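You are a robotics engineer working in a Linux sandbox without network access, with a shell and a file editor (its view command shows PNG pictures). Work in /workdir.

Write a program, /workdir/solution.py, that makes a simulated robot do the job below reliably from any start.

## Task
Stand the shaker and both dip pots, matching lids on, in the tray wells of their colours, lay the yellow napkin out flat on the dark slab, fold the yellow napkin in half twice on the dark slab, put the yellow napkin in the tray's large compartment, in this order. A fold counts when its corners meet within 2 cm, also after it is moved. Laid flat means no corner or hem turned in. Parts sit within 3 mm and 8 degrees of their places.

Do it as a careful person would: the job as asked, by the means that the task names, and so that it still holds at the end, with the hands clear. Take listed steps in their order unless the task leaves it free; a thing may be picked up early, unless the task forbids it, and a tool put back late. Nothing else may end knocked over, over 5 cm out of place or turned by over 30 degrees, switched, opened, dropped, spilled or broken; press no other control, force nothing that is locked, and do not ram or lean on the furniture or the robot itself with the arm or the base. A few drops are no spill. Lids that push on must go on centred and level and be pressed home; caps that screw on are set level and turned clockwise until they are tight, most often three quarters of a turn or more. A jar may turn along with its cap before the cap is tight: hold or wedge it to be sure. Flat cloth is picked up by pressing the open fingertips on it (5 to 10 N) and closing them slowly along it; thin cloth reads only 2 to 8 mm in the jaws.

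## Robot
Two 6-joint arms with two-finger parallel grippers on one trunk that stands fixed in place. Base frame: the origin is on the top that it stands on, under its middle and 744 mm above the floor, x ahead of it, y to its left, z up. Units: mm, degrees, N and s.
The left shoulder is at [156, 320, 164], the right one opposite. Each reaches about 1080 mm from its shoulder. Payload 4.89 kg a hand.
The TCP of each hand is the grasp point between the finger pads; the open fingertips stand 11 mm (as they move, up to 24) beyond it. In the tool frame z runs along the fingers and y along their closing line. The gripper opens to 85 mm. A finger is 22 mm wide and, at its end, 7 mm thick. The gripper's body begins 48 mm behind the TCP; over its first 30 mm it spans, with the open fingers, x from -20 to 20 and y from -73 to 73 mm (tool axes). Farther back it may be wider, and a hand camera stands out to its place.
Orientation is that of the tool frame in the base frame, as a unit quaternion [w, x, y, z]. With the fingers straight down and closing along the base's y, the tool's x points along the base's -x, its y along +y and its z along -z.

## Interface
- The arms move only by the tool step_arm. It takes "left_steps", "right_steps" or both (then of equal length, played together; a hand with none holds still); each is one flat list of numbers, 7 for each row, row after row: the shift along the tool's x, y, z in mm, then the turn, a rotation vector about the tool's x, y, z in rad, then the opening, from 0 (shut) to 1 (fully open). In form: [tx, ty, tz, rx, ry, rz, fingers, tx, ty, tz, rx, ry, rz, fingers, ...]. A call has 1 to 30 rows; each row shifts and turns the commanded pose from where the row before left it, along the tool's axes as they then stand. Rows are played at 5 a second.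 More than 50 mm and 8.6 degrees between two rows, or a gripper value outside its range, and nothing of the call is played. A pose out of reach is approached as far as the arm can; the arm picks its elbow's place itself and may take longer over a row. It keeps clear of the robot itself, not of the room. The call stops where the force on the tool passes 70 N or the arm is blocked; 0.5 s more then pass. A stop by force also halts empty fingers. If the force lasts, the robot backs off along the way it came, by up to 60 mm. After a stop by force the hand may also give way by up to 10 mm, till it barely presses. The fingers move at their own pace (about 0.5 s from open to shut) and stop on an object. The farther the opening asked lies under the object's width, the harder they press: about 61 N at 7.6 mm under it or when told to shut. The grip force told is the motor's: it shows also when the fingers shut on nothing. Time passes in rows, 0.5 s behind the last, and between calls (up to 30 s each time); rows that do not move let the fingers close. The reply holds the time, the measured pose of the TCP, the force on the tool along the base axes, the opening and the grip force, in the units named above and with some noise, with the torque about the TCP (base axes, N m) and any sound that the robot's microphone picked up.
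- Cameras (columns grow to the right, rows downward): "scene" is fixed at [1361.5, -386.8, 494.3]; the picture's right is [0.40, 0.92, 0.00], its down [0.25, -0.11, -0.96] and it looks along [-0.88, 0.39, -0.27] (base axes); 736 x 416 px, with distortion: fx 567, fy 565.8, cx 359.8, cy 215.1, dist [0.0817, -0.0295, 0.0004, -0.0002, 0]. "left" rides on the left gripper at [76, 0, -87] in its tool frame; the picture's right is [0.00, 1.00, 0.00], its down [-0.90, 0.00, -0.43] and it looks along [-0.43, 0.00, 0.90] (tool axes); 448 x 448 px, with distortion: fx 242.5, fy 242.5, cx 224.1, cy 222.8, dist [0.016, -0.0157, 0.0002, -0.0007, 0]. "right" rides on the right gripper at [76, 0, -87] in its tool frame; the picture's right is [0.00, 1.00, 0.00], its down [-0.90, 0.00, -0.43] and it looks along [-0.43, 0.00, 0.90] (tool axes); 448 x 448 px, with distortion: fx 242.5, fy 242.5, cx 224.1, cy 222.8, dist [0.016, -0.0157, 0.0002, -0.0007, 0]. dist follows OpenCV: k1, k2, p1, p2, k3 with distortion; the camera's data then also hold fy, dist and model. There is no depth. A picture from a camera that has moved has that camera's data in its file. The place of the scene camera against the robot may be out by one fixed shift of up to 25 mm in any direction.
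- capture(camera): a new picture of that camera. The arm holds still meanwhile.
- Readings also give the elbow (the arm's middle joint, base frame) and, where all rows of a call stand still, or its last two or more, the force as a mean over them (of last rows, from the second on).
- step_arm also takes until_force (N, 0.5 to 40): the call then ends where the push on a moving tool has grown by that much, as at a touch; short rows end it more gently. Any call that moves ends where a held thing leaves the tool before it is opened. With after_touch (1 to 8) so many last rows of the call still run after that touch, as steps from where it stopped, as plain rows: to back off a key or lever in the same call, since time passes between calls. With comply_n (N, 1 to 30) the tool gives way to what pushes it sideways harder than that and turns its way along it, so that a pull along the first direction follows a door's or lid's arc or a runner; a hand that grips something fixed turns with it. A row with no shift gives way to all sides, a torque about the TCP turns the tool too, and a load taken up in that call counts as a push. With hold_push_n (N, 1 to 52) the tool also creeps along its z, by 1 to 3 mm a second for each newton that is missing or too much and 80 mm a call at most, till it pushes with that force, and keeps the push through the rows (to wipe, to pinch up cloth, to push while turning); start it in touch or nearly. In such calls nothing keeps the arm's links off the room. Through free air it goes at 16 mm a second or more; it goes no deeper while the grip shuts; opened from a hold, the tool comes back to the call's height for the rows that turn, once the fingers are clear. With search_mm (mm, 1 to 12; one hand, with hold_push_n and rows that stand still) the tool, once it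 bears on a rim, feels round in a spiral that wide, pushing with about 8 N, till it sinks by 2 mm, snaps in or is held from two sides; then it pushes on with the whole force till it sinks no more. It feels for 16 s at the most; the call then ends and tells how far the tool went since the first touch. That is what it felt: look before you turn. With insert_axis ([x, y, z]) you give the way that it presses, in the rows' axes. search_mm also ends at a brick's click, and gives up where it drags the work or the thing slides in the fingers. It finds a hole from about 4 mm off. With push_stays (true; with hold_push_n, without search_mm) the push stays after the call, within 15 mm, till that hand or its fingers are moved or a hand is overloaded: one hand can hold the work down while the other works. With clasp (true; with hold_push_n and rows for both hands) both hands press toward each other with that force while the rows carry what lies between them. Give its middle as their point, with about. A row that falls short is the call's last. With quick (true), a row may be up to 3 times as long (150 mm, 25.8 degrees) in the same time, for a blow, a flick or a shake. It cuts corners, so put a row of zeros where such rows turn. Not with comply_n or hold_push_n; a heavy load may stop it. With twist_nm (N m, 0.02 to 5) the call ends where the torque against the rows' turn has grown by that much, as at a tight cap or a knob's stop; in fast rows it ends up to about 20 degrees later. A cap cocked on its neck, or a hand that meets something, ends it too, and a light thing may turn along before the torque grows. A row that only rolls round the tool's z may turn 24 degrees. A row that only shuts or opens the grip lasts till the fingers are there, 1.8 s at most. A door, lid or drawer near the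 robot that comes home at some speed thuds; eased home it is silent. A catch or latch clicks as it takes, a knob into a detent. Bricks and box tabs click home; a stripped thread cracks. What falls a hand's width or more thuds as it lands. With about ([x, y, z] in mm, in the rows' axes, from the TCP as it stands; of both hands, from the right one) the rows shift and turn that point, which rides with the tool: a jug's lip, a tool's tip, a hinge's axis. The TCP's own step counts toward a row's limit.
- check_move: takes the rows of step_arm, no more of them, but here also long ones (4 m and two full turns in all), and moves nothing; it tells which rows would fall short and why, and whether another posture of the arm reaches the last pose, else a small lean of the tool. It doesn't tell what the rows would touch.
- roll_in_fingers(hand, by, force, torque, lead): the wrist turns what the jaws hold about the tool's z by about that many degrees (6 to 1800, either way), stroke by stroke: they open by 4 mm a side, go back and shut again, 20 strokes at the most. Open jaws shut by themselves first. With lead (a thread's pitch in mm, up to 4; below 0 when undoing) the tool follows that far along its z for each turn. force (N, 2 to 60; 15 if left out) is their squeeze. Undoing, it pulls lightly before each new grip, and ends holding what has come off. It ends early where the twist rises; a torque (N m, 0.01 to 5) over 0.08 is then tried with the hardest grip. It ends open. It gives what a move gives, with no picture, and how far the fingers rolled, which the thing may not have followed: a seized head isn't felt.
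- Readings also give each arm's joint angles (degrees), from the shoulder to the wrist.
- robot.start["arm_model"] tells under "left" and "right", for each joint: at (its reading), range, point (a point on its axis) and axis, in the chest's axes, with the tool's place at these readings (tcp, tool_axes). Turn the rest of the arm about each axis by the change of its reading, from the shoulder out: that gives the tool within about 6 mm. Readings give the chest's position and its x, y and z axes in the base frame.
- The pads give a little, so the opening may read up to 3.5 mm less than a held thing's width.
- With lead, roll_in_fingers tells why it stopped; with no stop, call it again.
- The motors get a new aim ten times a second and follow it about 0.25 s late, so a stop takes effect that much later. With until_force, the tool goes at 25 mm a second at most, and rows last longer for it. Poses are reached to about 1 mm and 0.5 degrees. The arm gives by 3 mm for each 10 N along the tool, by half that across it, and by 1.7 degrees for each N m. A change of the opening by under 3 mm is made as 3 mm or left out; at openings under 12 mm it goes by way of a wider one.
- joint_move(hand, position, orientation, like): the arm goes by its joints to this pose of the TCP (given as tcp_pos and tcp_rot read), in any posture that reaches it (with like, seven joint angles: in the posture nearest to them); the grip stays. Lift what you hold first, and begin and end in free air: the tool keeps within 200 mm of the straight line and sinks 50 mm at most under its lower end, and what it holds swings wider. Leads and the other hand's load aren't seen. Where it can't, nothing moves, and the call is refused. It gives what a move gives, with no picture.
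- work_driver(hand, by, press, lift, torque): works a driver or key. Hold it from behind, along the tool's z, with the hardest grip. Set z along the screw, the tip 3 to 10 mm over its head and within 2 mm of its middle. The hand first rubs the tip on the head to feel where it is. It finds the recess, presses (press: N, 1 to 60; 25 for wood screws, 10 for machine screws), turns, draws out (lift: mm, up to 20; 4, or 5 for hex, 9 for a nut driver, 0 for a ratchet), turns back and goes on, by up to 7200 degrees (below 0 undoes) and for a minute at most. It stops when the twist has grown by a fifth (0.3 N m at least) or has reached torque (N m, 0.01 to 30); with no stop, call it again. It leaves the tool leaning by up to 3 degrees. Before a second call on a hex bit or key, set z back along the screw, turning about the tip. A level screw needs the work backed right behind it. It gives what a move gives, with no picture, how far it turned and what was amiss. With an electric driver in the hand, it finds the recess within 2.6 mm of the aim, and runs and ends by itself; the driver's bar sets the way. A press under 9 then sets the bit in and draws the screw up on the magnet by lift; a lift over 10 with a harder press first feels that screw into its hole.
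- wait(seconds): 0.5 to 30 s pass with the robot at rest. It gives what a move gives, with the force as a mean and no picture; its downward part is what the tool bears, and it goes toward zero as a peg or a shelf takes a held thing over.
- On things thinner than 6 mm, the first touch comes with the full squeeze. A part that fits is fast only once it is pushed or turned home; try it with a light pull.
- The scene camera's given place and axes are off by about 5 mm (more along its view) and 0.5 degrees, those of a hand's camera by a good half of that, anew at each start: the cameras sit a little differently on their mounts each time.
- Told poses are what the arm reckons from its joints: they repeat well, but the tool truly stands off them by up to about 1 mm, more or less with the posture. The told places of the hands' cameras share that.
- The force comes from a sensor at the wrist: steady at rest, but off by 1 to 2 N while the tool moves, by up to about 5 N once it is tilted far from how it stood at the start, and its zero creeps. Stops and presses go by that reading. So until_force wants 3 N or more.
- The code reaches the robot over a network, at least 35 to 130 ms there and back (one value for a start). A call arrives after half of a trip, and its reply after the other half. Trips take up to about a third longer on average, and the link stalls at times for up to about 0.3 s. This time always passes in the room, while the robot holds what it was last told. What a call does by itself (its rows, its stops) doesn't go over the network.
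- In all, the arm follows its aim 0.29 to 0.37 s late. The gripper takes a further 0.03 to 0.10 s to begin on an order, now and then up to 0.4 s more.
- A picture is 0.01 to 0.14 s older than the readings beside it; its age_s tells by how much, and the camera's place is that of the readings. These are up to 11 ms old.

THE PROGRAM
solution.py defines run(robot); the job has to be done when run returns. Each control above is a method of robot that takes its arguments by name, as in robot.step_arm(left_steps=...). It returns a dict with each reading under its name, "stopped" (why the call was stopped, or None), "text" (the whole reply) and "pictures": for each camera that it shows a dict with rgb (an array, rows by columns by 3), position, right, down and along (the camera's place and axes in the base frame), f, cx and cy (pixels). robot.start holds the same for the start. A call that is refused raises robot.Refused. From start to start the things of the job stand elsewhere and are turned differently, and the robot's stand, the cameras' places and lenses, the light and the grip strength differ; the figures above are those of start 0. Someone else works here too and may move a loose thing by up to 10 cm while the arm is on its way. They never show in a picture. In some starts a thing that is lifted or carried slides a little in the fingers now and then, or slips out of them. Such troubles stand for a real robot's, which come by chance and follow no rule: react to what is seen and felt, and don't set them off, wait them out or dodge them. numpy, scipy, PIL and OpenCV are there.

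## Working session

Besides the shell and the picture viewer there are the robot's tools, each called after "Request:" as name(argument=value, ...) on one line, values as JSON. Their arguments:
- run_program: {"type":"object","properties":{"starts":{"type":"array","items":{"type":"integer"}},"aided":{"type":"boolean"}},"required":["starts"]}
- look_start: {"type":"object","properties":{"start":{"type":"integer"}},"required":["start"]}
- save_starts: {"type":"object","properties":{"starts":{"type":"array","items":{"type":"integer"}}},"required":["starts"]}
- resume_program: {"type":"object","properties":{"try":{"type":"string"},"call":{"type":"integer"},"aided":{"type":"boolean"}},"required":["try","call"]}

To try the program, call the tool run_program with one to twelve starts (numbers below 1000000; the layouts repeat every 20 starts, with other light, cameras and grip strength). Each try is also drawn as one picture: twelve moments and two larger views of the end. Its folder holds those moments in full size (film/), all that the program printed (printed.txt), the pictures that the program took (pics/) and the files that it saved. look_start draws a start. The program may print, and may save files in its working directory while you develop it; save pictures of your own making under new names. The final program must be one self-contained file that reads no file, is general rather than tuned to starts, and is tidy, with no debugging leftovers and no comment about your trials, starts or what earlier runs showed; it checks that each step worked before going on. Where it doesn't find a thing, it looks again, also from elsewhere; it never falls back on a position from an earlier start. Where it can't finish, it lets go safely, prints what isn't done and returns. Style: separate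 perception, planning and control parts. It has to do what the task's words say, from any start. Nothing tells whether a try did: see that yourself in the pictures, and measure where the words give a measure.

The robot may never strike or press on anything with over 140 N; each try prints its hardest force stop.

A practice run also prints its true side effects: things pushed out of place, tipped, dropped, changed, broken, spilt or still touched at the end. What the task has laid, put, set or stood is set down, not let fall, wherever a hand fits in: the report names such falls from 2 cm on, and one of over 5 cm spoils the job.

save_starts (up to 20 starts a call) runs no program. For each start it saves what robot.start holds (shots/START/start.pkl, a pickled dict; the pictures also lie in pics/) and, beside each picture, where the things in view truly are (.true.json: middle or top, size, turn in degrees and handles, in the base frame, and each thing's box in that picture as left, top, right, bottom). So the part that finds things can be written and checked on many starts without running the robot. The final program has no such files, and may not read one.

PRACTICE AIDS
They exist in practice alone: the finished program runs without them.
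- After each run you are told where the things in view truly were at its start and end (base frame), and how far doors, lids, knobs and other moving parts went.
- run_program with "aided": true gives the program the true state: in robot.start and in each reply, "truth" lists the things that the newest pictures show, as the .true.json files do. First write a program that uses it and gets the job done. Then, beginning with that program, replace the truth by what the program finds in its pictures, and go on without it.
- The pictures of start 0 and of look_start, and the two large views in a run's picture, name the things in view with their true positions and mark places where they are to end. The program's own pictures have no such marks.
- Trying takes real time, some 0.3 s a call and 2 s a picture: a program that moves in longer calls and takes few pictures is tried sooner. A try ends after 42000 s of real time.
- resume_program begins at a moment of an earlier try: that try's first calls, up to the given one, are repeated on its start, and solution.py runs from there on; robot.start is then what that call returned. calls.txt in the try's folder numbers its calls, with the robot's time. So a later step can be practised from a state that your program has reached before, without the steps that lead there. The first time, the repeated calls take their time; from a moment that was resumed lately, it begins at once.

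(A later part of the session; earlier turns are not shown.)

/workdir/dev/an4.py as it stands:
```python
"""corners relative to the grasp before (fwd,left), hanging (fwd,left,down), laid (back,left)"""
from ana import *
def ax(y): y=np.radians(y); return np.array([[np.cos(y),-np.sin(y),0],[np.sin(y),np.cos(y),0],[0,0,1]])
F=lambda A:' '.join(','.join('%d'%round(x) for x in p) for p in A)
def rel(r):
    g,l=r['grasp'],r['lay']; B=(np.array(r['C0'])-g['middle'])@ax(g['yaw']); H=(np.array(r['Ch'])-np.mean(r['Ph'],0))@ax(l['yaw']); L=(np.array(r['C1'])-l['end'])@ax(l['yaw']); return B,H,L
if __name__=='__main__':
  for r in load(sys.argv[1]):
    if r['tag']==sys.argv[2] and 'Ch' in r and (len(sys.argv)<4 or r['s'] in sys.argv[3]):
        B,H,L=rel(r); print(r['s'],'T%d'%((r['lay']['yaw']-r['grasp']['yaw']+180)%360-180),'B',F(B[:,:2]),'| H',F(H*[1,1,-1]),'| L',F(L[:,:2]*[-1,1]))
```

```bash
cd /workdir && cat src/10_view.py src/15_things.py
```

```text
# ======================================================================================
# Perception: pictures
# ======================================================================================

class Camera:
    """The geometry of a picture. `mount` corrects the camera's place (mm) and axes (degrees), along its own axes."""

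    def __init__(self, picture, mount=(0.0,) * 6):
        axes = np.stack([picture["right"], picture["down"], picture["along"]], -1).astype(float)
        self.origin = np.asarray(picture["position"], float) + axes @ mount[:3]
        self.axes = axes @ Rotation.from_rotvec(np.radians(mount[3:])).as_matrix()
        self.focal = np.array([picture["f"], picture.get("fy", picture["f"])], float)
        self.centre = np.array([picture["cx"], picture["cy"]], float)
        self.distortion = np.array(picture.get("dist", np.zeros(5)), float)

    def pixels(self, places):
        x, y, z = np.moveaxis((places - self.origin) @ self.axes, -1, 0)
        x, y = x / np.maximum(z, 1e-3), y / np.maximum(z, 1e-3)
        k1, k2, p1, p2, k3 = self.distortion
        r2 = np.minimum(x * x + y * y, 2.2)
        gain = 1 + r2 * (k1 + r2 * (k2 + r2 * k3)) + 2 * np.clip(p1 * y + p2 * x, -0.1, 0.1)
        return np.stack([x * gain + p2 * r2, y * gain + p1 * r2], -1) * self.focal + self.centre

    def on_level(self, pixels, z):
        """The places at a height that pixels look at."""
        lens = np.array([[self.focal[0], 0, self.centre[0]], [0, self.focal[1], self.centre[1]], [0, 0, 1]])
        flat = cv2.undistortPoints(np.reshape(pixels, (-1, 1, 2)).astype(float), lens, self.distortion)[:, 0]
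        rays = np.c_[flat, np.ones(len(flat))] @ self.axes.T
        return self.origin + rays * ((z - self.origin[2]) / np.minimum(rays[:, 2:], -1e-3))

    def pixel_size(self, place):
        return np.linalg.norm(place - self.origin) / self.focal[0]


class View(Camera):
    """A hand camera's picture, balanced by the colour `white`, with the open gripper and `robot_parts` blanked."""

    def __init__(self, picture, mount=(0.0,) * 6, white=1.0, robot_parts=None):
        super().__init__(picture, mount)
        self.rgb = (np.asarray(picture["rgb"]) / white).astype(np.float32)
        pixels = np.stack(np.indices(self.rgb.shape[:2])[::-1], -1)
        x, y = np.moveaxis((pixels - self.centre) / self.focal, -1, 0)
        self.rgb[y > np.interp(abs(x), [0.27, 0.3, 0.55, 0.8], [0.58, 0.1, 0.1, 0.3])] = np.nan
        if robot_parts is not None:
            coarse = pixels[2::4, 2::4]
            ends = self.on_level(coarse, 50.0)
            gaps = gap(capsules([(self.origin + 0 * ends, ends, 3)]), robot_parts).reshape(coarse.shape[:2])
            self.rgb[cv2.resize(gaps, self.rgb.shape[1::-1]) < 0] = np.nan

    def colours(self, places):
        """The colours seen at a two-dimensional array of places; NaN where they aren't shown."""
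        pixels = np.clip(self.pixels(places), -9, 9999).astype(np.float32)
        return cv2.remap(self.rgb, pixels, None, cv2.INTER_LINEAR, borderValue=(np.nan,) * 3)


def level_grid(centre, half, step, z):
    """Places on a level grid: x grows with the rows and y with the columns."""
    xs, ys = (np.arange(-reach, reach + step / 2, step) for reach in np.broadcast_to(half, 2))
    return np.stack([*np.meshgrid(centre[0] + xs, centre[1] + ys, indexing="ij"), np.full((len(xs), len(ys)), z)], -1)


def tone(colours):
    """Colours on a scale on which a step doesn't depend on the light."""
    return np.log(colours + 8.0)


def tint(colours, name):
    """How surely (0 to 1) colours are of the named kind."""
    tones = tone(colours)
    warm, gold = tones[..., 0] - tones[..., 1], tones[..., 1] - tones[..., 2]
    red = ramp(warm - np.interp(gold, (0, 0.4, 1.4), (0, 0.32, 0.62)), 0.08, 0.25)
    if name == "red":
        return red
    if name == "green":
        return ramp(-warm, 0.05, 0.15) * ramp(gold, 0.03, 0.16)
    if name == "grey":
        return ramp(np.hypot(warm, gold), 0.3, 0.15)
    return ramp(gold, 0.12, 0.25) * ramp(warm, 0.0, 0.06) * (1 - red)


def edge_points(view, places, outward, reach, brighter_outside=False):
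    """The sharpest step in colour along each line through `places`, and how strong it is."""
    pixel = view.pixel_size(places.mean(0))
    offsets = np.arange(-reach - 2 * pixel, reach + 2 * pixel, pixel / 4)
    seen = view.colours(places[:, None] + outward[:, None] * offsets[:, None]) + 8.0
    slopes = ndimage.gaussian_filter1d(seen, 3, axis=1, order=1, mode="nearest") / seen.mean(1, keepdims=True)
    steps = np.nan_to_num(slopes.mean(-1) if brighter_outside else np.linalg.norm(slopes, axis=-1))[:, 8:-8]
    best = steps.argmax(1)
    return places + outward * offsets[8 + best, None], 4 * steps.max(1) * (best > 0) * (best < steps.shape[1] - 1)


# ======================================================================================
# Perception: the slab, the table and the cameras' mounts
# ======================================================================================

class Square(namedtuple("Square", "centre yaw half")):
    """A level square."""

    def axes(self):
        return turn(UP, self.yaw)

    def beyond(self, places):
        """How far places lie outside the square; below 0 inside."""
        return abs((places[..., :2] - self.centre[:2]) @ self.axes()[:2, :2]).max(-1) - self.half

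    def outline(self, per_side):
        outward = np.repeat([at_height(heading(self.yaw + 90 * side), 0) for side in range(4)], per_side, axis=0)
        along = np.tile(np.linspace(-0.93, 0.93, per_side), 4)[:, None] * np.cross(UP, outward)
        return self.centre + self.half * (outward + along), outward


def find_slab(view):
    """The dark square on the light table, roughly; None if the view doesn't show it."""
    centres = level_grid((330, 0), (220, 320), 10, 0.0).reshape(-1, 1, 3)
    best, least = None, 0.22
    for yaw in range(-45, 45, 3):
        rim, outward = Square(np.zeros(3), yaw, 210.0).outline(10)
        steps = tone(view.colours(centres + rim + 11 * outward)) - tone(view.colours(centres + rim - 11 * outward))
        scores = np.clip(np.nan_to_num(steps[..., 0]), -0.2, 0.6).mean(1)
        if scores.max() > least:
            best, least = Square(centres[scores.argmax(), 0], yaw, 210.0), scores.max()
    return best


def calibrate(pictures, slab):
    """The slab and the hand cameras' mounts that bring its edges together in all (hand, picture) pairs."""
    def unpack(values):
        return Square(values[:3], values[3], values[4]), dict(zip(HANDS, values[5:].reshape(2, 6)))

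    def misses(values):
        slab, mounts = unpack(values)
        off_edge = [slab.beyond(Camera(picture, mounts[hand]).on_level(pixels, slab.centre[2]))
                    for (hand, picture), pixels in zip(pictures, edges) if len(pixels)]
        return np.concatenate([*off_edge, values[2:3] / 8, values[5:] / np.tile([2, 2, 6, 0.3, 0.3, 0.3], 2)])

    values = np.array([*slab.centre, slab.yaw, slab.half, *np.zeros(12)])
    for reach, slack in ((22, 3.0), (8, 1.0), (4, 0.5)):
        slab, mounts = unpack(values)
        edges = []
        for hand, picture in pictures:
            view = View(picture, mounts[hand])
            points, strengths = edge_points(view, *slab.outline(40), reach, brighter_outside=True)
            edges.append(view.pixels(points[strengths > 0.1]))
        values = optimize.least_squares(misses, values, loss="cauchy", f_scale=slack, x_scale="jac").x
    return unpack(values)


def table_white(views, slab):
    """The colour of the table beside the slab, by which a camera's pictures are balanced."""
    rim, outward = slab.outline(40)
    seen = np.vstack([view.colours((rim + 8 * outward)[None])[0][edge_points(view, rim, outward, 4, True)[1] > 0.1]
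                      for view in views])
    return np.nanmedian(seen / seen.mean(-1, keepdims=True), axis=0)


def find_brink(views, slab):
    """How far the table's front edge lies ahead of the slab's middle; None if the views don't show it."""
    rim, ahead = (side[:40] for side in slab.outline(40))
    edges = [edge_points(view, rim + 85 * ahead, -ahead, 78, brighter_outside=True) for view in views]
    points = np.vstack([points[strengths > 0.08] for points, strengths in edges])
    return float(np.median((points - slab.centre) @ ahead[0])) if len(points) > 20 else None


def find_wall(views, slab):
    """The table's left end, beyond which no arm may go, as (normal, distance); None if the views don't show it."""
    ahead, left = slab.axes().T[:2]
    reaches = np.arange(slab.half + 60, 1000, 3.0)
    places = slab.centre + reaches[:, None, None] * left + np.linspace(-slab.half, slab.half, 40)[:, None] * ahead
    drops = np.array([(tone(view.colours(places - 7 * left)) - tone(view.colours(places + 7 * left))).min(-1)
                      for view in views])
    scores = np.clip(np.nan_to_num(np.fmax.reduce(drops)), 0, 0.45).mean(1)
    ends = np.flatnonzero(scores > 0.33)
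    return (left, left @ slab.centre + reaches[ends[-1]] - 12) if len(ends) else None


# ======================================================================================
# Perception: the tray and the round things
# ======================================================================================

# Each round thing is known by one level circle on it: the shaker's cap, a pot's rim, a lid's edge, a well's ring.
# These are the proportions of the set; its size is measured on the tray. `seat` is the height at which
# what goes into or onto it comes to stand, `tips` and `width` tell where the fingers hold it.
Shape = namedtuple("Shape", "radius circle height girth seat tips width")
SHAPES = {
    "shaker": Shape(radius=17.4, circle=56.5, height=58.5, girth=24.5, seat=0.0, tips=46.0, width=35.0),
    "pot": Shape(radius=27.3, circle=40.5, height=41.0, girth=27.3, seat=35.5, tips=19.0, width=54.6),
    "lid": Shape(radius=27.3, circle=8.5, height=26.5, girth=27.3, seat=0.0, tips=16.0, width=15.0),
    "well": Shape(radius=29.8, circle=12.5, height=15.0, girth=29.8, seat=6.0, tips=0.0, width=0.0),
}
WELL_COLOURS = ("red", "grey", "green")
WELL_PITCH, WELLS_TO_COMPARTMENT, COMPARTMENT_HALF = 74.5, 158.0, 110.0

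Tray = namedtuple("Tray", "wells compartment scale")


class Thing(namedtuple("Thing", "colour kind foot scale")):
    """A round thing that stands on the place `foot`."""

    @property
    def key(self):
        return self.colour, self.kind

    @property
    def shape(self):
        return Shape(*(self.scale * np.array(SHAPES[self.kind])))

    def circle(self):
        return self.foot + self.shape.circle * UP

    def seat(self):
        return self.foot + self.shape.seat * UP


def spokes(count):
    return np.c_[heading(np.arange(count) * 360 / count).T, np.zeros(count)]


def roundness(colours, radii):
    """For each cell and radius (in cells): how much of a circle round it shows as an edge, and how much is in view."""
    tones = cv2.GaussianBlur(tone(colours), (3, 3), 0.7)
    dx, dy = np.gradient(tones, axis=(0, 1))
    power = (dx * dx + dy * dy).sum(-1) + 0.002
    edges = [np.nan_to_num(field.sum(-1) / power) for field in (dx * dx - dy * dy, 2 * dx * dy)]
    reach = int(max(radii)) + 3
    x, y = np.mgrid[-reach:reach + 1, -reach:reach + 1]
    doubled, found = 2 * np.arctan2(y, x), []
    for radius in radii:
        ring = np.exp(-((np.hypot(x, y) - radius) / 0.8) ** 2)
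        ring /= ring.sum()
        found.append(cv2.filter2D(edges[0], -1, ring * np.cos(doubled)) + cv2.filter2D(edges[1], -1, ring * np.sin(doubled)))
    return np.array(found), cv2.filter2D(np.isfinite(power).astype(np.float32), -1, ring)


def disc(radius):
    return np.uint8(np.hypot(*np.mgrid[-int(radius):int(radius) + 1, -int(radius):int(radius) + 1]) <= radius)


def disc_mean(values, radius):
    return cv2.filter2D(np.nan_to_num(values).astype(np.float32), -1, disc(radius) / disc(radius).sum())


def circle_scores(views, grid, radius, colour, sizes=(0.97, 1.03)):
    """How well all views agree on a circle of about this radius, filled with this colour, at each place of a grid."""
    cell = grid[1, 0, 0] - grid[0, 0, 0]
    total, weight = 0.0, 0.35
    for view in views:
        colours = view.colours(grid)
        rounds, shown = roundness(colours, radius / cell * np.array(sizes))
        filled = ramp(disc_mean(tint(colours, colour), 0.9 * radius / cell), 0.15, 0.7)
        total, weight = total + (0.15 * shown + 0.85 * rounds) * filled, weight + shown
    return (total / weight).max(0)


def dark_body_scores(views, grid, radius):
    """How surely the slanted views show a dark body standing on each place of a grid."""
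    total, weight = 0.1, 0.2
    for view in views:
        sight = view.origin - grid
        colours = view.colours(grid + 0.8 * radius * (UP + unit(sight * [1, 1, 0])))
        light = colours.mean(-1)
        trust = ramp(np.hypot(sight[..., 0], sight[..., 1]) / sight[..., 2], 0.15, 0.4) * np.isfinite(light)
        dark = ramp(light / np.nanpercentile(view.rgb, 90), 0.7, 0.45) * tint(colours, "grey")
        total, weight = total + trust * np.nan_to_num(dark), weight + trust
    return total / weight


def peaks(scores, grid, apart, count):
    """The best places of a score map with their scores, best first."""
    scores, found = scores.copy(), []
    for _ in range(count):
        cell = np.unravel_index(scores.argmax(), scores.shape)
        found.append((grid[cell], scores[cell]))
        scores[np.linalg.norm(grid - grid[cell], axis=-1) < apart] = -1
    return found


def centre_of_rings(view, centre, radius):
    """The place near a guess round which a rim looks most alike in all directions."""
    rim = (np.arange(0.8 * radius, 1.13 * radius, 0.5)[:, None, None] * spokes(60)).reshape(-1, 3)
    for reach, step in ((4.8, 0.8), (0.8, 0.2)):
        centres = level_grid(centre, reach, step, centre[2]).reshape(-1, 3)
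        tones = tone(view.colours(centres[:, None] + rim)).reshape(len(centres), -1, 60, 3)
        steps = np.nan_to_num(tones[:, 2:] - tones[:, :-2])
        steps /= np.linalg.norm(steps, axis=-1, keepdims=True) + 0.3
        centre = centres[(steps.mean(2) ** 2).sum((1, 2)).argmax()]
    return centre


def likely_things(views, grid, barred, colour, kind, scale):
    """Where on a grid a thing may stand, the likeliest place first. `barred` marks the cells where it can't."""
    shape = Thing(colour, kind, None, scale).shape
    scores = circle_scores(views, grid + shape.circle * UP, shape.radius, colour)
    if kind == "shaker":
        scores += circle_scores(views, grid + 6 * UP, shape.girth, colour)
        scores *= dark_body_scores(views, grid, shape.girth) / 2
    return [Thing(colour, kind, place, scale) for place, score in peaks(scores * ~barred, grid, 40, 3) if score > 0.25]


def measure_thing(view, thing, reach=14.0):
    """The thing as a close view from above shows it, within `reach` of where it is thought to be; None if it isn't there."""
    grid = level_grid(thing.foot, reach + 45, 1.2, thing.circle()[2])
    near = np.linalg.norm(grid - thing.circle(), axis=-1) < reach
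    (centre, score), = peaks(circle_scores([view], grid, thing.shape.radius, thing.colour, (0.96, 1.0, 1.04)) * near, grid, 1, 1)
    centre = centre_of_rings(view, centre, thing.shape.radius)
    if score < 0.42 or thing.kind not in ("shaker", kind_by_rim(view, centre, thing.shape.radius, thing.colour)):
        return None
    return thing._replace(foot=at_height(centre, thing.foot[2]))


def kind_by_rim(view, centre, radius, colour):
    """A well has a wooden ring; a pot's rim has its colour and is lighter than its inside; a lid is all alike."""
    inner, rim = np.nan_to_num(view.colours(centre + radius * np.array([0.7, 0.93])[:, None, None] * spokes(36))) + 1
    if tint(rim, "wood").mean() > tint(rim, colour).mean():
        return "well"
    return "pot" if np.median(inner.max(-1) / rim.max(-1)) < 0.85 else "lid"


def find_tray(views, grid, pattern, kinds):
    """The tray, known by the `kinds` of things on top at its outer wells and by the wooden floor beside them."""
    level = grid[0, 0, 2]
    wood = np.nan_to_num(np.fmax.reduce([tint(view.colours(grid), "wood") for view in views]))

    def places_of(colour):
        scores = [circle_scores(views, grid + (top.circle()[2] - level) * UP,
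                                top.shape.radius * (0.85 if top.kind == "well" else 1.0), colour, (0.92, 1.0, 1.08))
                  for top in pile_at(pattern, colour) if top.kind in kinds]
        return peaks(np.max(scores, axis=0), grid, 30, 5)

    best, least = None, 0.3
    for (red, red_score), (green, green_score), side in itertools.product(places_of("red"), places_of("green"), (-90, 90)):
        tray = tray_from_wells(red, green, side)
        floor = np.vstack([tray.compartment._replace(half=half).outline(5)[0] for half in (40, 90)])
        cells = (floor - grid[0, 0])[:, :2] / (grid[1, 0, 0] - grid[0, 0, 0])
        score = min(red_score, green_score) * ndimage.map_coordinates(wood, cells.T, order=1).mean()
        if 0.85 < tray.scale < 1.18 and score > least:
            best, least = tray, score
    return best


def tray_from_wells(red, green, side):
    """The tray whose outer wells stand at these places, with the compartment to one side (degrees) of their row."""
    scale, middle, yaw = span(red, green) / (2 * WELL_PITCH), (red + green) / 2, bearing(green - red) + side
    wells = {colour: Thing(colour, "well", foot, scale) for colour, foot in zip(WELL_COLOURS, (red, middle, green))}
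    centre = wells["grey"].seat() + at_height(heading(yaw), 0) * WELLS_TO_COMPARTMENT * scale
    return Tray(wells, Square(centre, yaw, COMPARTMENT_HALF * scale), scale)


def in_place(tray, key):
    """A thing as it stands in its place in the tray."""
    colour, kind = key
    return Thing(colour, kind, holder_of(tray, key).seat(), tray.scale)


def holder_of(tray, key):
    """The well that a thing goes into, or the pot that a lid goes onto."""
    colour, kind = key
    return in_place(tray, (colour, "pot")) if kind == "lid" else tray.wells[colour]


def pile_at(tray, colour):
    """An outer well with all that belongs in it, from the top down."""
    return [in_place(tray, (colour, "lid")), in_place(tray, (colour, "pot")), tray.wells[colour]]


def measure_tray(view, tray):
    """The tray as a close view of its wells shows it; None if they aren't there."""
    tops = [first(measure_thing(view, thing) for thing in pile_at(tray, colour)) for colour in ("red", "green")]
    if not all(tops):
        return None
    red, green = (at_height(top.foot, tray.wells["grey"].foot[2]) for top in tops)
    return tray_from_wells(red, green, 90 * np.sign(wrap(tray.compartment.yaw - bearing(green - red))))


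class Site:
    """What is known of the table and the things on it."""

    def __init__(self):
        self.level = 0.0
        self.slab = None
        self.brink = None
        self.wall = None
        self.tray = None
        self.things = {}
        self.seated = []

    def grid(self):
        """The part of the table's level that the arms can work on."""
        return level_grid((250, 0), (430, 760), 2.5, self.level)

    def ground(self, place):
        """The place on the table, or on the tray's floor, under a place."""
        compartment = self.tray.compartment
        return at_height(place, compartment.centre[2] if compartment.beyond(place) < 0 else self.level)

    def over_table(self, places):
        """How far places lie over the table, or beyond its front edge."""
        beyond = (places - self.slab.centre) @ self.slab.axes()[:, 0] - self.brink if self.brink else -np.inf
        over = places[..., 2] - self.level
        return np.where(np.minimum(over, beyond) > 0, np.hypot(over, beyond), np.maximum(over, beyond))

    def over_background(self, places):
        """How far places lie from the space behind the table, where the cameras don't look and things may stand."""
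        before = (places - self.slab.centre) @ self.slab.axes()[:, 0] + 2.15 * self.slab.half if self.slab else places[..., 0] + 130
        return np.maximum(places[..., 2] - self.level - 280, before)

    def on_tray(self, places):
        compartment = self.tray.compartment
        wells = compartment._replace(centre=(compartment.centre + self.tray.wells["grey"].foot) / 2)
        return np.minimum(compartment.beyond(places), wells.beyond(places) - 10) < 14

    def tray_rims(self):
        """The tray's walls as capsules."""
        centre, half = at_height(self.tray.compartment.centre, self.level + 12), self.tray.compartment.half + 7
        to_wells = at_height(self.tray.wells["grey"].foot - centre, 0)
        across = half * np.cross(UP, unit(to_wells))
        bars = [centre - half * unit(to_wells), centre + half * unit(to_wells), centre + 1.27 * to_wells]
        return capsules([*((bar - across, bar + across, 8) for bar in bars),
                         *((bars[0] + side, bars[2] + side, 8) for side in (across, -across))])

    def obstacles(self, apart_from=None):
        """The things as capsules, leaving out one of them and what it stands on."""
        things = [thing for thing in self.things.values()
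                  if apart_from is None or thing.key != apart_from.key and span(thing.foot, apart_from.foot) > 15]
        return capsules([(thing.foot, thing.foot + (thing.shape.height - 0.7 * thing.shape.girth) * UP, thing.shape.girth)
                         for thing in things]) if things else None

    def free_room(self, places):
        """How far places on the table lie from the robot's feet, the wells and the things."""
        discs = [(np.zeros(2), 50), *((SHOULDER * mirror, 75) for mirror in MIRROR.values()),
                 *((thing.foot, thing.shape.girth) for thing in [*self.tray.wells.values(), *self.things.values()])]
        return np.min([np.linalg.norm(places[..., :2] - centre[:2], axis=-1) - radius for centre, radius in discs], axis=0)


def bare_spots(view, site):
    """Places on the slab with nothing near them, the freest first."""
    grid = level_grid(site.slab.centre, 1.45 * site.slab.half, 4.0, site.level)
    bare = (tint(view.colours(grid), "grey") > 0.5) & (site.slab.beyond(grid) < 25)
    room = np.minimum(4.0 * ndimage.distance_transform_edt(bare), site.free_room(grid))
    return [place for place, free in peaks(room, grid, 70, 5) if free > 45]
```

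```bash
cd /workdir && cat src/20_napkin.py src/40_plan.py src/60_rigid.py dev/harness.py
```

```text
# ======================================================================================
# Perception: the napkin
# ======================================================================================

# A straight stretch of the outline, with the cloth on its left; `square` tells at which ends it makes a right angle.
Edge = namedtuple("Edge", "start end square")


def fit_line(points):
    """A place on the line through points, and its direction from the first of them toward the last."""
    direction, place = cv2.fitLine(points.astype(np.float32), cv2.DIST_L1, 0, 0.01, 0.01).reshape(2, 2).astype(float)
    return place, direction * np.copysign(1, direction @ (points[-1] - points[0]))


def find_napkin(views, grid, on_wood):
    """The napkin on a grid of 1 mm, if the views show all of it. `on_wood` marks where the ground is yellowish too."""
    colours = np.array([cv2.GaussianBlur(view.colours(grid), (5, 5), 1.0) for view in views])
    seen = np.isfinite(colours).all(-1)
    colours = np.take_along_axis(np.nan_to_num(colours), seen.argmax(0)[None, ..., None], axis=0)[0]
    red, green, blue = np.moveaxis(tone(colours), -1, 0)
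    gold = (green - blue) * (red - green > -0.04) * (red - green < 0.8 * (green - blue))
    full = np.sort(gold, axis=None)[-9000]
    cloth = np.uint8(gold > full * np.where(on_wood, 0.76, 0.5))
    cloth = cv2.morphologyEx(cv2.morphologyEx(cloth, cv2.MORPH_OPEN, disc(3)), cv2.MORPH_CLOSE, disc(5))
    outlines = cv2.findContours(cloth, cv2.RETR_EXTERNAL, cv2.CHAIN_APPROX_NONE)[0]
    if full < 0.55 or not outlines:
        return None
    cells = tuple(max(outlines, key=cv2.contourArea)[:, 0, ::-1].T)
    napkin = Napkin(grid[cells][:, :2])
    return napkin if napkin.area > 8000 and ndimage.binary_erosion(seen.any(0), iterations=3)[cells].all() else None


class Napkin:
    """The napkin as its outline, which runs counterclockwise, shows it from above."""

    def __init__(self, outline):
        self.outline = outline
        self.contour = outline.astype(np.float32)
        moments = cv2.moments(self.contour[:, None])
        self.area = moments["m00"]
        self.centre = np.array([moments["m10"], moments["m01"]]) / self.area

    def depth(self, place):
        """How far a place lies inside the outline."""
        return cv2.pointPolygonTest(self.contour, (float(place[0]), float(place[1])), True)

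    def chord(self, place, direction):
        """How far the cloth reaches back (below 0) and ahead from a place along a direction."""
        offsets = self.outline - place
        sides = offsets @ left_of(direction) > 0
        crossings = offsets[sides != np.roll(sides, 1)] @ direction
        if self.depth(place) < 1:
            return np.zeros(2)
        return np.array([crossings[crossings < 0].max(), crossings[crossings > 0].min()])

    def edges(self, band):
        """The straight stretches of the outline, cut to where a band of this depth along them is all cloth."""
        bends = cv2.approxPolyDP(self.contour, 8, True)[:, 0]
        marks = sorted(np.linalg.norm(self.outline - bend, axis=1).argmin() for bend in bends)
        for begin, end in zip(marks, marks[1:] + [marks[0] + len(self.outline)]):
            points = self.outline.take(range(begin + 8, end - 8), axis=0, mode="wrap")
            if len(points) > 50:
                place, along = fit_line(points)
                rim, shallow, middle, deep = (self.chord(place + depth * left_of(along), along) for depth in (6, 25, band, 85))
                back, ahead = max(rim[0], shallow[0], middle[0]), min(rim[1], shallow[1], middle[1])
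                square = (abs(deep - shallow) < 14) & (abs(middle - shallow) < 12) & (abs(rim - shallow) < 25)
                yield Edge(place + back * along, place + ahead * along, square)

    def hems(self, yaw, side):
        """The boxes of the whole cloth behind each hem that lies open from corner to corner and faces about a heading."""
        for start, end, _ in self.edges(25):
            facing = bearing(end - start) - 90
            if self.area > 0.55 * side ** 2 and 0.8 * side < span(start, end) < 1.08 * side and abs(wrap(facing - yaw)) < 50:
                yield (start + end) / 2 - side / 2 * heading(facing), facing, side, span(start, end)

    def corners(self):
        """The corners of the four-sided figure that the outline follows best."""
        corners = cv2.boxPoints(cv2.minAreaRect(self.contour)).astype(float)
        for reach in (40, 14, 7):
            lines = []
            for start, end in zip(corners, np.roll(corners, -1, axis=0)):
                along, offsets = unit(end - start), self.outline - (start + end) / 2
                near = (abs(offsets @ along) < 0.4 * span(start, end)) & (abs(offsets @ left_of(along)) < reach)
                place, along = fit_line(self.outline[near]) if near.sum() > 30 else (start, along)
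                lines.append([*left_of(along), -left_of(along) @ place])
            crossings = np.cross(np.roll(lines, 1, axis=0), lines)
            corners = crossings[:, :2] / crossings[:, 2:]
        return corners

    def box(self, yaw):
        """The smallest rectangle round the outline: its middle, its axis nearest to a heading, its length that way, its width."""
        centre, sides, angle = cv2.minAreaRect(self.contour)
        axis = yaw + wrap(angle - yaw, 90)
        return (np.array(centre), axis, *(sides if abs(wrap(axis - angle, 180)) < 45 else sides[::-1]))

    def is_flat(self, slack=1.0):
        """Whether it shows as a full square, with no corner or hem turned in. `slack` widens the limits."""
        corners, (centre, yaw, *sides) = self.corners(), self.box(0)
        chords = np.array([[np.ptp(self.chord(centre + aside * heading(way + 90), heading(way)))
                            for aside in np.linspace(-1, 1, 5) * (width / 2 - 28)] for way, width in zip((yaw + 90, yaw), sides)])
        flaws = (np.ptp(chords, axis=1).max() / 15, np.ptp(chords.mean(1)) / 10, -min(map(self.depth, corners)) / 11.5,
                 abs(span(*corners[::2]) - span(*corners[1::2])) / 25,
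                 (1.007 - self.area / cv2.contourArea(corners.astype(np.float32))) / 0.01)
        return max(flaws) < slack

    def tips(self, way, inset):
        """Places so far behind the outline's tips, with the headings of these, from the tip that lies some way on."""
        for off in (0, 90, -90, 180):
            offsets = self.outline - self.centre
            tip = self.outline[(offsets @ heading(way + off) + np.linalg.norm(offsets, axis=1)).argmax()]
            near = self.outline[np.linalg.norm(self.outline - tip, axis=1) < 1.3 * inset]
            outward = unit(tip - near.mean(0))
            if self.depth(tip - inset * outward) > 10:
                yield tip - inset * outward, bearing(outward)


TRAVEL_HEIGHT = 125.0
GRIP_TILTS = (0, 15, 30, 45, 55)
GRIP_MARGIN = 24.0


def grip_line(thing, rot, level):
    """The poses by which a hand comes down on a thing: to look at it, over it, just clear of it and holding it."""
    shape, along = thing.shape, rot[:, 2]
    pad = thing.foot + (shape.tips + 11 * abs(rot[2, 0]) - 10 * along[2]) * UP
    hold = pad - (tip_reach(shape.width) - 10) * along
    near = hold + 26 * UP
    sight = rot @ unit([max(rot[2, 0] / along[2], -0.22), 0, 1])
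    lens_on_foot = thing.foot - rot @ CAMERA_MOUNT
    look = lens_on_foot - sight * max(255 + shape.tips, (lens_on_foot[2] - level - TRAVEL_HEIGHT - 35) / sight[2])
    return [Pose(place, rot) for place in (look, near + 55 * unit(UP - along), near, hold)]


def view_cone(pose, target):
    """The space through which a hand's camera sees a place and its surroundings."""
    lens = pose.pos + pose.rot @ CAMERA_MOUNT
    centres = [lens + share * (target - lens) for share in (0.3, 0.55, 0.8)]
    return capsules([(centre, centre, 0.42 * np.linalg.norm(centre - lens)) for centre in centres])


class Planner:
    """Chooses postures and paths that keep clear of the robot, the table, the wall and the things."""

    def __init__(self, site):
        self.site = site
        self.random = np.random.default_rng(0)
        self.unreached = {hand: [] for hand in HANDS}

    def room(self, hand, joints, opening=FULL_OPENING, other=None, travelling=False, things=None):
        """Room (mm) of postures to everything known, and to the other arm if its joint angles are given."""
        links = arm_shape(hand, np.nan_to_num(joints), opening)[1]
        moving = part(links, MOVING)
        ends = np.array(moving[:2])
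        lows = (ends[..., 2] - self.site.level if travelling else self.site.over_table(ends)).min(0) - moving.radii
        rooms = [own_room(joints, links), self.site.over_background(np.linspace(*ends[..., 0, :], 12)).min(0) - 0.8 * moving.radii[0],
                 lows[..., 1:].min(-1) - TRAVEL_HEIGHT if travelling else 4 * (lows[..., :-2].min(-1) - 12)]
        if self.site.wall is not None:
            normal, distance = self.site.wall
            rooms.append(distance - 15 - ((ends @ normal).max(0) + moving.radii).max(-1))
        if other is not None:
            rooms.append(mutual_room(links, arm_shape(OTHER[hand], np.nan_to_num(other), opening)[1]))
        if things is not None:
            rooms.append(2 * gap(moving, things))
        rooms += [np.where(self.effort(joints, posture) < 14, -1, np.inf) for posture in self.unreached[hand] if not travelling]
        return np.nan_to_num(np.min(np.broadcast_arrays(*rooms), axis=0), nan=-999.0)

    @staticmethod
    def effort(start, goal):
        return np.linalg.norm((goal - start) * [1, 1, 1, 0.6, 0.6, 0.4], axis=-1)

    def route(self, hand, start, goal, other):
        """Postures that lead from start to goal, straight or by way of others; None if there is no way."""
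        least = min(self.room(hand, np.array([start, goal]), other=other, travelling=True).min() - 2, 5)

        def clear(a, b):
            steps = np.linspace(a, b, int(abs(b - a).max() / 2.5) + 2)
            return self.room(hand, steps, other=other, travelling=True).min() >= least

        if clear(start, goal):
            return [start, goal]
        spread = self.random.uniform(0.3, 1.5, (600, 1)) * [25, 20, 30, 20, 10, 50]
        ways = start + self.random.uniform(0, 1, (600, 6)) * (goal - start) + self.random.normal(0, spread)
        places = arm_shape(hand, ways)[0].pos
        ways = ways[(self.room(hand, ways, other=other, travelling=True) > 10)
                    & (places[:, 0] > 0) & (abs(places[:, 1]) < 780) & (places[:, 2] < 650)]
        ways = ways[np.argsort(self.effort(start, ways) + self.effort(ways, goal))][:120]
        firsts, lasts = [], []
        for way in ways:
            first, last = clear(start, way), clear(way, goal)
            if first and last:
                return [start, way, goal]
            firsts += [way] * int(first)
            lasts += [way] * int(last)
        return next(([start, a, b, goal] for a, b in itertools.product(firsts[:15], lasts[:15]) if clear(a, b)), None)

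    def rests(self, hand, roll=0.0):
        """Raised postures in which an arm can wait."""
        rests = np.array([[swing, lift, bend, lift + bend, 90, roll] for swing in range(-90, 21, 15)
                          for lift, bend in ((-15, 100), (0, 80), (15, 50))], float)
        return rests[self.room(hand, rests, travelling=True) > 5]

    def room_from_resting(self, hand, work):
        """The room that the other arm can leave to each row of postures by waiting in the right place."""
        links = arm_shape(hand, np.nan_to_num(work))[1]
        return np.max([mutual_room(links, arm_shape(OTHER[hand], rest)[1]).min(-1) for rest in self.rests(OTHER[hand])], axis=0)

    def best_rest(self, hand, joints, work, cone):
        """Where an arm waits while the other takes the postures `work`, and perhaps looks through a cone."""
        rests = np.vstack([joints, self.rests(hand, joints[5])])
        rooms = mutual_room(arm_shape(OTHER[hand], work)[1], arm_shape(hand, rests[:, None])[1])
        worth = np.minimum(rooms, 60).mean(-1) + 4 * np.minimum(rooms.min(-1), 30)
        if cone is not None:
            worth += 0.5 * np.minimum(gap(part(arm_shape(hand, rests)[1], OUTER), cone), 20)
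        return rests[np.argmax(worth - 0.1 * self.effort(joints, rests))]

    def view_pose(self, hand, target, distance, joints, rots, sight):
        """The handiest pose from which a hand's camera sees a place, with no part of its arm or the trunk between.

        `sight` is the angle between the fingers and the line of sight.
        """
        lenses = target - distance * rots @ turn([0, 1, 0], -sight) @ UP
        poses = Pose(lenses - rots @ CAMERA_MOUNT, rots)
        postures = arm_joints(hand, poses)
        ray = capsules([(lenses, target + 0 * lenses, 25)])
        arm = part(arm_shape(hand, np.nan_to_num(postures))[1], ARM)
        rooms = np.min([self.room(hand, postures), self.room(hand, postures, travelling=True),
                        self.room_from_resting(hand, postures[:, None]), gap(ray, arm), gap(ray, TRUNK)], axis=0)
        if rooms.max() < 3:
            return None
        worth = np.minimum(rooms, 25) - 0.15 * self.effort(joints, np.nan_to_num(postures))
        best = np.argmax(np.where(rooms < 3, -np.inf, worth))
        return Pose(poses.pos[best], rots[best])

    def best_grip(self, hand, thing, tilt, joints):
        """The best way to hold a thing where it stands with a given tilt: its worth, orientation and posture."""
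        lines = [grip_line(thing, tool_rot(yaw, tilt), self.site.level) for yaw in range(0, 360, 10)]
        postures = arm_joints(hand, stack([stack(line) for line in lines]))
        others = self.site.obstacles(apart_from=thing)
        rooms = self.room(hand, postures, thing.shape.width + GRIP_MARGIN, things=others).min(-1)
        usable = rooms > 1
        if usable.any():
            rooms[usable] = np.minimum(rooms[usable], self.room_from_resting(hand, postures[usable]))
        worth = np.where(rooms > 1, np.minimum(rooms, 24) - 0.3 * tilt - 0.03 * self.effort(joints, postures[:, 0]), -np.inf)
        best = worth.argmax()
        return worth[best], lines[best][0].rot, postures[best, 0]

    def transfer(self, thing, foot, joints):
        """The hand, of those in `joints`, and its two orientations that best bring a thing to a place; None if none can."""
        best, most = None, -np.inf
        for tilt, hand in itertools.product(GRIP_TILTS, joints):
            if most > 2 * (24 - 0.3 * tilt):
                break
            taking, take_rot, posture = self.best_grip(hand, thing, tilt, joints[hand])
            if np.isfinite(taking):
                putting, put_rot, _ = self.best_grip(hand, thing._replace(foot=foot), tilt, posture)
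                if taking + putting > most:
                    best, most = (hand, take_rot, put_rot), taking + putting
        return best


# ======================================================================================
# The job: shaker, pots and lids
# ======================================================================================

class Setting:
    """Stands the shaker and the pots in their wells and puts the lids on."""

    ORDER = (("grey", "shaker"), ("red", "pot"), ("green", "pot"), ("red", "lid"), ("green", "lid"))
    TRIES, WAYS, NUDGES = 5, 8, 7

    def __init__(self, eyes):
        self.eyes, self.arms, self.planner, self.site = eyes, eyes.arms, eyes.planner, eyes.site

    def run(self):
        """Returns the things that are not in their places."""
        seated, stale = self.site.seated, True
        for key in self.ORDER:
            for _ in range(self.TRIES):
                if key in seated or key[1] == "lid" and (key[0], "pot") not in seated:
                    break
                try:
                    if stale:
                        self.eyes.take_stock()
                    self.bring(key)
                    seated.append(key)
                    stale = False
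                except Trouble as trouble:
                    print("%s %s: %s" % (*key, trouble))
                    self.arms.let_go()
                    stale = True
        return [key for key in self.ORDER if key not in seated]

    def bring(self, key):
        """Takes a thing to its place by the first way that the arms can go."""
        if key not in self.site.things:
            raise Trouble("it isn't to be seen")
        holder = holder_of(self.site.tray, key)
        for _ in range(self.WAYS):
            thing = self.site.things[key]
            plan = self.plan(thing, holder.seat())
            try:
                if plan is None:
                    self.pass_over(thing, holder.seat())
                elif self.carry(thing, holder.seat(), *plan, holder):
                    return
            except NoWay:
                continue
        raise Trouble("it doesn't come home")

    def plan(self, thing, foot):
        return self.planner.transfer(thing, foot, {hand: self.arms.joints(hand) for hand in HANDS})

    def pass_over(self, thing, goal):
        """Stands a thing on a bare part of the slab, where it can be gripped anew."""
        for view in self.eyes.look(self.site.slab.centre, 480):
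            for spot in bare_spots(view, self.site):
                plan = self.plan(thing, spot)
                if plan and self.plan(thing._replace(foot=spot), goal):
                    return self.carry(thing, spot, *plan)
        raise Trouble("no arm reaches both it and its place")

    def carry(self, thing, foot, hand, take_rot, put_rot, holder=None):
        """Takes a thing to a place, or into its holder there. Returns whether it is seen and felt to sit right."""
        thing = self.take(hand, thing, take_rot)
        try:
            self.hover(hand, thing._replace(foot=foot), put_rot)
            if holder:
                foot = self.measure(hand, holder).seat()
        except Trouble:
            if self.holds(hand, thing):
                self.hover(hand, thing, take_rot)
                self.put(hand, thing, take_rot, nudges=0)
            raise
        thing = thing._replace(foot=foot)
        proud = self.put(hand, thing, put_rot, self.NUDGES if holder else 0)
        self.site.things[thing.key] = self.measure(hand, thing)
        off = span(self.site.things[thing.key].foot, foot)
        print("put", thing.key, hand, round(np.degrees(np.arcsin(put_rot[2, 0]))), round(proud, 1), round(off, 1))  # DEBUG
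        return off < (3.5 if proud < 2.5 else 1.5)

    def hover(self, hand, thing, rot):
        look, *descent = [{hand: pose} for pose in grip_line(thing, rot, self.site.level)]
        self.arms.travel(look, descent)

    def measure(self, hand, thing):
        seen = measure_thing(self.eyes.view(hand), thing)
        if seen is None:
            raise Trouble("the %s %s isn't where it should be" % thing.key)
        return seen

    def holds(self, hand, thing):
        return abs(self.arms.width(hand) - thing.shape.width) < 5.5

    def take(self, hand, thing, rot):
        """Looks at a thing once more, grips it and lifts it. Returns it as it stood."""
        self.hover(hand, thing, rot)
        thing = self.measure(hand, thing)
        look, over, near, hold = grip_line(thing, rot, self.site.level)
        wide = min(thing.shape.width + GRIP_MARGIN, FULL_OPENING)
        self.arms.move({hand: (over, wide)}, {hand: near}, step=30)
        met = self.arms.glide({hand: hold}, step=5, until_force=6)
        if not met:
            self.arms.grip({hand: thing.shape.width - 10})
        if met or not self.holds(hand, thing):
            self.arms.grip({hand: wide})
            self.arms.move({hand: near}, {hand: over}, {hand: look})
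            raise Trouble("the fingers didn't get round it")
        self.arms.move({hand: near}, step=13)
        self.arms.move({hand: over}, {hand: look}, step=35)
        return thing

    def put(self, hand, thing, rot, nudges):
        """Sets the held thing down on its foot's place and lets go. Returns how much too high it came to rest.

        Where it catches on a rim, it is lifted a little and nudged away from the side that bore.
        Where it bears under its middle it stands flat, and has only slid in the fingers.
        """
        arms = self.arms
        look, over, near, hold = grip_line(thing, rot, self.site.level)
        if not self.holds(hand, thing):
            raise Trouble("it slipped out of the fingers")
        arms.move({hand: over}, {hand: near}, step=30)
        for nudges_left in range(nudges, -1, -1):
            arms.touch(hand, arms.aim[hand].pos[2] - hold.pos[2] + 5, step=1.5)
            off = arms.pose(hand).pos - hold.pos
            if off[2] < 2 or not nudges_left:
                break
            foot = thing.foot + off
            away = foot - arms.bearing_point(hand, foot[2])
            print("nudge", off.round(1), away.round())  # DEBUG
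            if np.linalg.norm(away) < 0.35 * thing.shape.girth:
                arms.touch(hand, 8, step=1.5)
                off[2] = 0.0
                break
            arms.glide({hand: shifted(arms.aim[hand], 1.4 * unit(away))})
        arms.grip({hand: thing.shape.width + 16})
        arms.move({hand: shifted(arms.aim[hand], 26 * UP)}, {hand: over}, *[{hand: (look, FULL_OPENING)}] * 3, step=30)
        return off[2]

# ---------------- dev harness ----------------
import os, pickle, time, traceback, builtins
def print(*a):
    with open('log.txt','a') as f: f.write(' '.join(str(x) for x in a)+'\n')
def startno(): return int(os.getcwd().split('start')[-1].split('_')[0]) if 'start' in os.getcwd() else 0
def runno(): return int(os.path.basename(os.getcwd()).split('_')[0])
def things(r):
    t=r.get('truth') or []
    return {x['name']:x for x in (t if isinstance(t,list) else t['things'])}
class Proxy:
    def __init__(s,r):
        s._r=r; s.start=r.start; s.Refused=r.Refused; s.n=0; s.truth=things(r.start); s.npic=0; s.last=r.start
    def __getattr__(s,name):
        f=getattr(s._r,name)
        def call(**kw):
            r=f(**kw); s.n+=1
            if name=='check_move':
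                if 'every row' not in r['text']: print('   check',r['text'][:200])
                return r
            s.truth.update(things(r)); s.fresh=things(r)
            if name=='capture':
                s.npic+=1
                pickle.dump({'pic':r['pictures'][kw['camera']],'truth':things(r),'cam':kw['camera'],'read':{k:v for k,v in s.last.items() if k not in('pictures','truth','text')}},open('cap%03d.pk'%s.npic,'wb'))
                print('  #%d cap%03d %s'%(s.n,s.npic,kw['camera']))
            else:
                s.last=r
                hs=[h for h in HANDS if h+'_steps' in kw] or HANDS
                print('  #%d t%.1f'%(s.n,r['time']),name[:4],*['%s %s F%s w%.1f g%.0f'%(h[0].upper(),r[h+'_tcp_pos'],r[h+'_ft_force'],r[h+'_width'],r[h+'_grip_force']) for h in hs],(r['stopped'] or '')[:110], r.get('sound') or '')
            return r
        return call
def save(n,im): cv2.imwrite(n+'.png',im[...,::-1])
def run(robot):
    t0=time.time()
    try: main(Proxy(robot))
    except Exception:
        print(traceback.format_exc()); builtins.print('EXC',traceback.format_exc()[-300:])
    print('real',round(time.time()-t0))
def report_rigid(robot):
    T=robot.truth
    if 'bamboo tasting tray' not in T: return
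    tr=T['bamboo tasting tray']; sc=tr['size'][1]/322; A=turn(UP,tr['yaw']); z=tr['foot_top_z'][0]
    print('RIGID',*['%.1f/z%d/t%d'%(span(T[n]['centre'],T[n[:-4]]['centre'] if 'lid' in n else tr['centre']+A@[k*74.5,114.4,0]*sc),T[n]['foot_top_z'][0]-z,T[n]['tilt']) for n,k in(('pepper shaker',0),('salsa pot',-1),('guacamole pot',1),('salsa pot lid',-1),('guacamole pot lid',1)) if n in T])
def start_eyes(robot):
    eyes=Eyes(Arms(robot,Planner(Site()))); eyes.find_bearings(); pickle.dump((tuple(eyes.site.slab),eyes.mounts,eyes.whites),open('eyes.pk','wb')); return eyes
def nap_truth(robot):
    t=robot.truth['yellow napkin']; C=np.array(t['own_corners']); D=sorted(int(np.linalg.norm(C[i]-C[j])) for i in range(4) for j in range(i))
    return t,C,D
def note(robot,tag,nap):
    t,C,D=nap_truth(robot); Q=nap.corners(); print('tag',robot.npic,tag)
    print('>',tag,'open',t['lies_open'],'top',round(t['top_z']-C[:,2].min()),'D',[d for d in D if d<100] or D[:4],'vis',[int(span(a,b)) for a,b in zip(Q,np.roll(Q,1,0))],[int(-nap.depth(q)) for q in Q],round(nap.area**.5))
    return t,C,D
```

```bash
cd /workdir && cat dev/td.sh dev/t_drape.py dev/t_x.py dev/an3.py dev/an7.py; ls runs | grep 034; cd dev; python3 an3.py 034 | cut -c1-260
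```

```text
cd /workdir/dev; (python3 t_drape.py 'range(10)' > /tmp/a 2>&1 & python3 t_drape.py 'range(10,20)' > /tmp/b 2>&1; wait); cat /tmp/a /tmp/b | sed 's/@0//g; s/Tu180/Tu/'
from t_plan import *
def fin(site):
    site.brink=233.
    for k in N.values(): site.things[k]=in_place(site.tray,k)
def f(d,site):
    if not d: return '-'
    return '%d%s%s'%(round(wrap(d.lay.yaw-site.slab.yaw)),{30:'~~',40:'~'}.get(abs(d.grasp.lean),''),''.join('' if not h.tilt and len(d.holds)>1 else k[0]+str(abs(h.tilt)//15) for k,h in d.holds.items()))+('' if d.leans==d.LEANS[0] else '^%d'%d.LEANS.index(d.leans))
H=lambda y:at_height(heading(y),0)
def rect(c,yaw,d,w):
    C=[c[:2]+turn(UP,yaw)[:2,:2]@[a*d/2,b*w/2] for a,b in((1,-1),(1,1),(-1,1),(-1,-1),(1,-1))]
    return Napkin(np.vstack([np.linspace(p,q,int(span(p,q)),endpoint=False) for p,q in zip(C,C[1:])]))
class E: pass
def kite(T):
    import json
    r=json.loads(open('/workdir/runs/033_start1200/rec.jsonl').readline()); O=np.array(r['outline']); O=np.stack([O,(O+np.roll(O,-1,0))/2],1).reshape(-1,2); A=np.array(r['C1'])[:,:2]; B=np.array(T['yellow napkin']['own_corners'])[:,:2]
    return Napkin((O-A[1])@turn(UP,bearing(B[3]-B[1])-bearing(A[3]-A[1]))[:2,:2].T+B[1])
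if __name__=='__main__':
  for s in eval(sys.argv[1]):
    site,st,T=true_site(s); fin(site); e=E(); e.arms=None; e.site=site; e.planner=Planner(site); F=Folding(e); sl=site.slab; t0=time.time(); o=[]
    nap=kite(T)
    for i in range(11):
        t1=time.time(); m=first(F.moves(nap)); o+=[type(m).__name__[:2]+(f(m,site).replace('-180','180') if not isinstance(m,Slide) else '')+('' if not m or isinstance(m,(Stow,Turnover)) else '@%d'%round((m.lay.centre-sl.centre)@sl.axes()[:,1]))+('(%ds)'%(time.time()-t1) if time.time()-t1>8 else '')]
        if not m or isinstance(m,Stow): break
        F.note(m); F.stage+=type(m) not in(Slide,Spread)
        if isinstance(m,Slide) and not F.stage and not m.grasp.half: nap=Napkin(nap.outline+m.lay.centre[:2]-nap.centre); continue
        nap=rect(m.lay.centre,sl.yaw+90*(F.stage==2 and isinstance(m,Turnover)),(320,320,320,165)[F.stage],(320,320,165,165)[F.stage])
    print(s,*o,'%.0fs'%(time.time()-t0),flush=True)
from t_drape import *
np.set_printoptions(linewidth=200,suppress=True)
for s in (1,8,12):
    site,_,T=true_site(s); fin(site); P=ClothPlanner(Planner(site)); got=[]; P._choose=lambda k,g,l:got.append((g[0],l)); n=kite(T); P.spreading(n,323); g,l=got[0]; st=np.array(next(Spread(g,l[0],(0,0)).phases()))
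    print(s,'centre',((at_height(n.centre,0)-site.slab.centre)@site.slab.axes()).round(),'c1',((T['yellow napkin']['own_corners'][1]-site.slab.centre)@site.slab.axes()).round())
    for hand in HANDS[::-1]:
        hs=P._holds(HANDS[::-1],hand); q=arm_joints(hand,stack([Move.poses(st,h) for h in hs]))
        print(' ',hand,*[P.planner.room(hand,q,st[:,6],things=t).min(-1).clip(-99,99).astype(int) for t in(None,site.obstacles(),site.tray_rims())])
from ana import *
import itertools
V=len(sys.argv)>2
for s,G in itertools.groupby(load(sys.argv[1]),lambda r:r['s']):
    G=list(G)
    def one(r):
        D=dists(r['C1']); P=r.get('pinches',[])
        grip='' if len(P)<=1 and not(V and r['tag'] in sys.argv[2]) else '('+';'.join(','.join('%g>%g/%d'%tuple(x[1:]) for x in p) for p in P)+')'
        lost='~' if r.get('held') and r['W'] and min(x[2] for x in r['W'][-1])<1 else ''
        return r['tag']+'!'*(not r.get('held'))+lost+grip+' '+str({'s':'%d%%'%(100*r['open'])+('/%d'%D[0] if r['open']>.85 else ''),'f1':D[:2],'a':D[:2]}.get('s' if r['tag'][0]=='s' else r['tag'],D[-1])).replace(' ','')+'=%d'%r['judged']
    print(s,*G[0]['var'].values(),':',' | '.join(map(one,G[1:])),'t%d'%G[-1]['t'])
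"""stows"""
from an4 import *
for run in sys.argv[1:]:
  for r in load(run):
    if r['tag']=='in' and 'Cd' in r:
        g=r['grasp']; c,yaw,_=r['slab']; b=r['box']; A=ax(r['lay']['yaw'])
        print(r['s'],'lean',g['lean'],r['leans'],list(r['holds'].items()),'T%d'%((r['lay']['yaw']-g['yaw']+180)%360-180),'ins',F([((np.array(r['C0']).mean(0)-g['middle'])@ax(yaw))[:2]]),'box',F([b[2:]]),'%.0f'%((b[1]-r['lay']['yaw']+45)%90-45),'err',F([((np.r_[b[0],0]-r['lay']['centre'])@A)[:2]]),'open',r['open'],'D',dists(r['C0'])[-1],dists(r['C1'])[-1])
034_start1441
034_start1460
034_start1488
034_start1505
034_start1532
034_start1547
034_start1576
034_start1582
034_start1619
034_start1629
034_start1655
034_start1671
1441 22 4.5 180 : s 61%=0 | sl 62%=0 | sh 96%/313=1 | sm 96%/311=1 | f1 [9,11]=2 | a [11,13]=2 | f2 13=3 | b 14=3 | in! 188=0 | sh! 15%=0 t1374
1460 15 4.5 180 : s 68%=0 | sl 67%=0 | sh 93%/312=1 | sm 96%/310=1 | f1 [7,13]=2 | a [2,13]=2 | a [3,14]=2 | a [3,14]=2 | a [4,14]=2 | st 56%=0 | s 59%=0 | s 90%/286=0 | sl 91%/285=0 | sh 92%/306=1 t1138
1488 22 6.5 180 : sl 43%=0 | s 67%=0 | sl 67%=0 | sh 97%/319=1 | sm 98%/316=1 | f1 [5,5]=2 | a [6,10]=2 | f2! 327=2 | f2 12=3 | b 12=3 | in 23=4 t1076
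1505 15 6.5 180 : s 67%=0 | sl 67%=0 | sh 96%/291=0 | sl 95%/287=0 | sh 97%/310=1 | sm 99%/319=1 | f1 [12,16]=2 | a [12,15]=2 | f2 16=3 | b 17=3 | in 82=4 t808
1532 22 4.5 180 : s 66%=0 | sl 66%=0 | sh 97%/313=0 | sl 96%/318=0 | sh 90%/254=0 | sl 88%/252=0 | sh 98%/316=1 | sm 98%/316=1 | f1 [16,53]=2 | a [18,58]=2 | f2 144=3 | b 143=3 | b 138=3 | in 186=0 t1006
1547 15 4.5 180 : s 67%=0 | sl 67%=0 | sh 96%/289=1 | sm 95%/288=1 | f1 [4,20]=2 | a [3,20]=2 | f2 26=3 | b 29=3 | in 102=4 t716
1576 22 6.5 180 : s 68%=0 | sl 70%=0 | sl 67%=0 | sh 98%/317=1 | sm 98%/316=1 | f1 [12,12]=2 | a [7,10]=0 | st(0>0/16;2>2/8) 36%=0 | s 36%=0 | st 38%=0 | s 42%=0 | s 56%=0 | s 47%=0 | st 41%=0 t1154
1582 15 6.5 180 : s 65%=0 | sl 63%=0 | sh 97%/313=1 | sm 97%/317=1 | f1 [9,10]=2 | a [9,10]=2 | f2 15=3 | b 15=3 | in 105=4 t758
1619 22 4.5 330 : s 68%=0 | sl 67%=0 | sh 98%/316=1 | sm 98%/320=1 | f1 [6,7]=2 | a [5,6]=2 | f2 16=3 | b 18=3 | in! 166=0 | st 25%=0 | s 31%=0 | sl 32%=0 | s 31%=0 | st 47%=0 t1288
1629 15 4.5 330 : s 68%=0 | sl 67%=0 | sh 98%/316=1 | sm 97%/319=1 | f1 [8,9]=2 | a [9,11]=2 | f2 15=3 | b 16=3 | in 106=4 t719
1655 22 6.5 330 : s 66%=0 | sl 65%=0 | sh 96%/314=0 | sl 96%/317=0 | sh 99%/290=0 | sl 97%/286=0 | sh 98%/291=0 | sl 97%/294=0 | sh 100%/293=0 | sl 97%/289=0 | sh 100%/303=0 | sl 99%/300=0 | sh 99%/297=0 | sl 98%/295=0 t967
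1671 15 6.5 330 : s 69%=0 | sl 68%=0 | sh 97%/310=0 | sl 93%/298=0 | sh 98%/309=0 | s 98%/310=1 | sm 97%/306=1 | sm 93%/305=1 | sm 87%/285=1 | sm 84%=0 | sl 77%=0 | sl 69%=0 | sl 57%=0 | st(0>0/25;2>1.6/18) 43%=0 t1044
```

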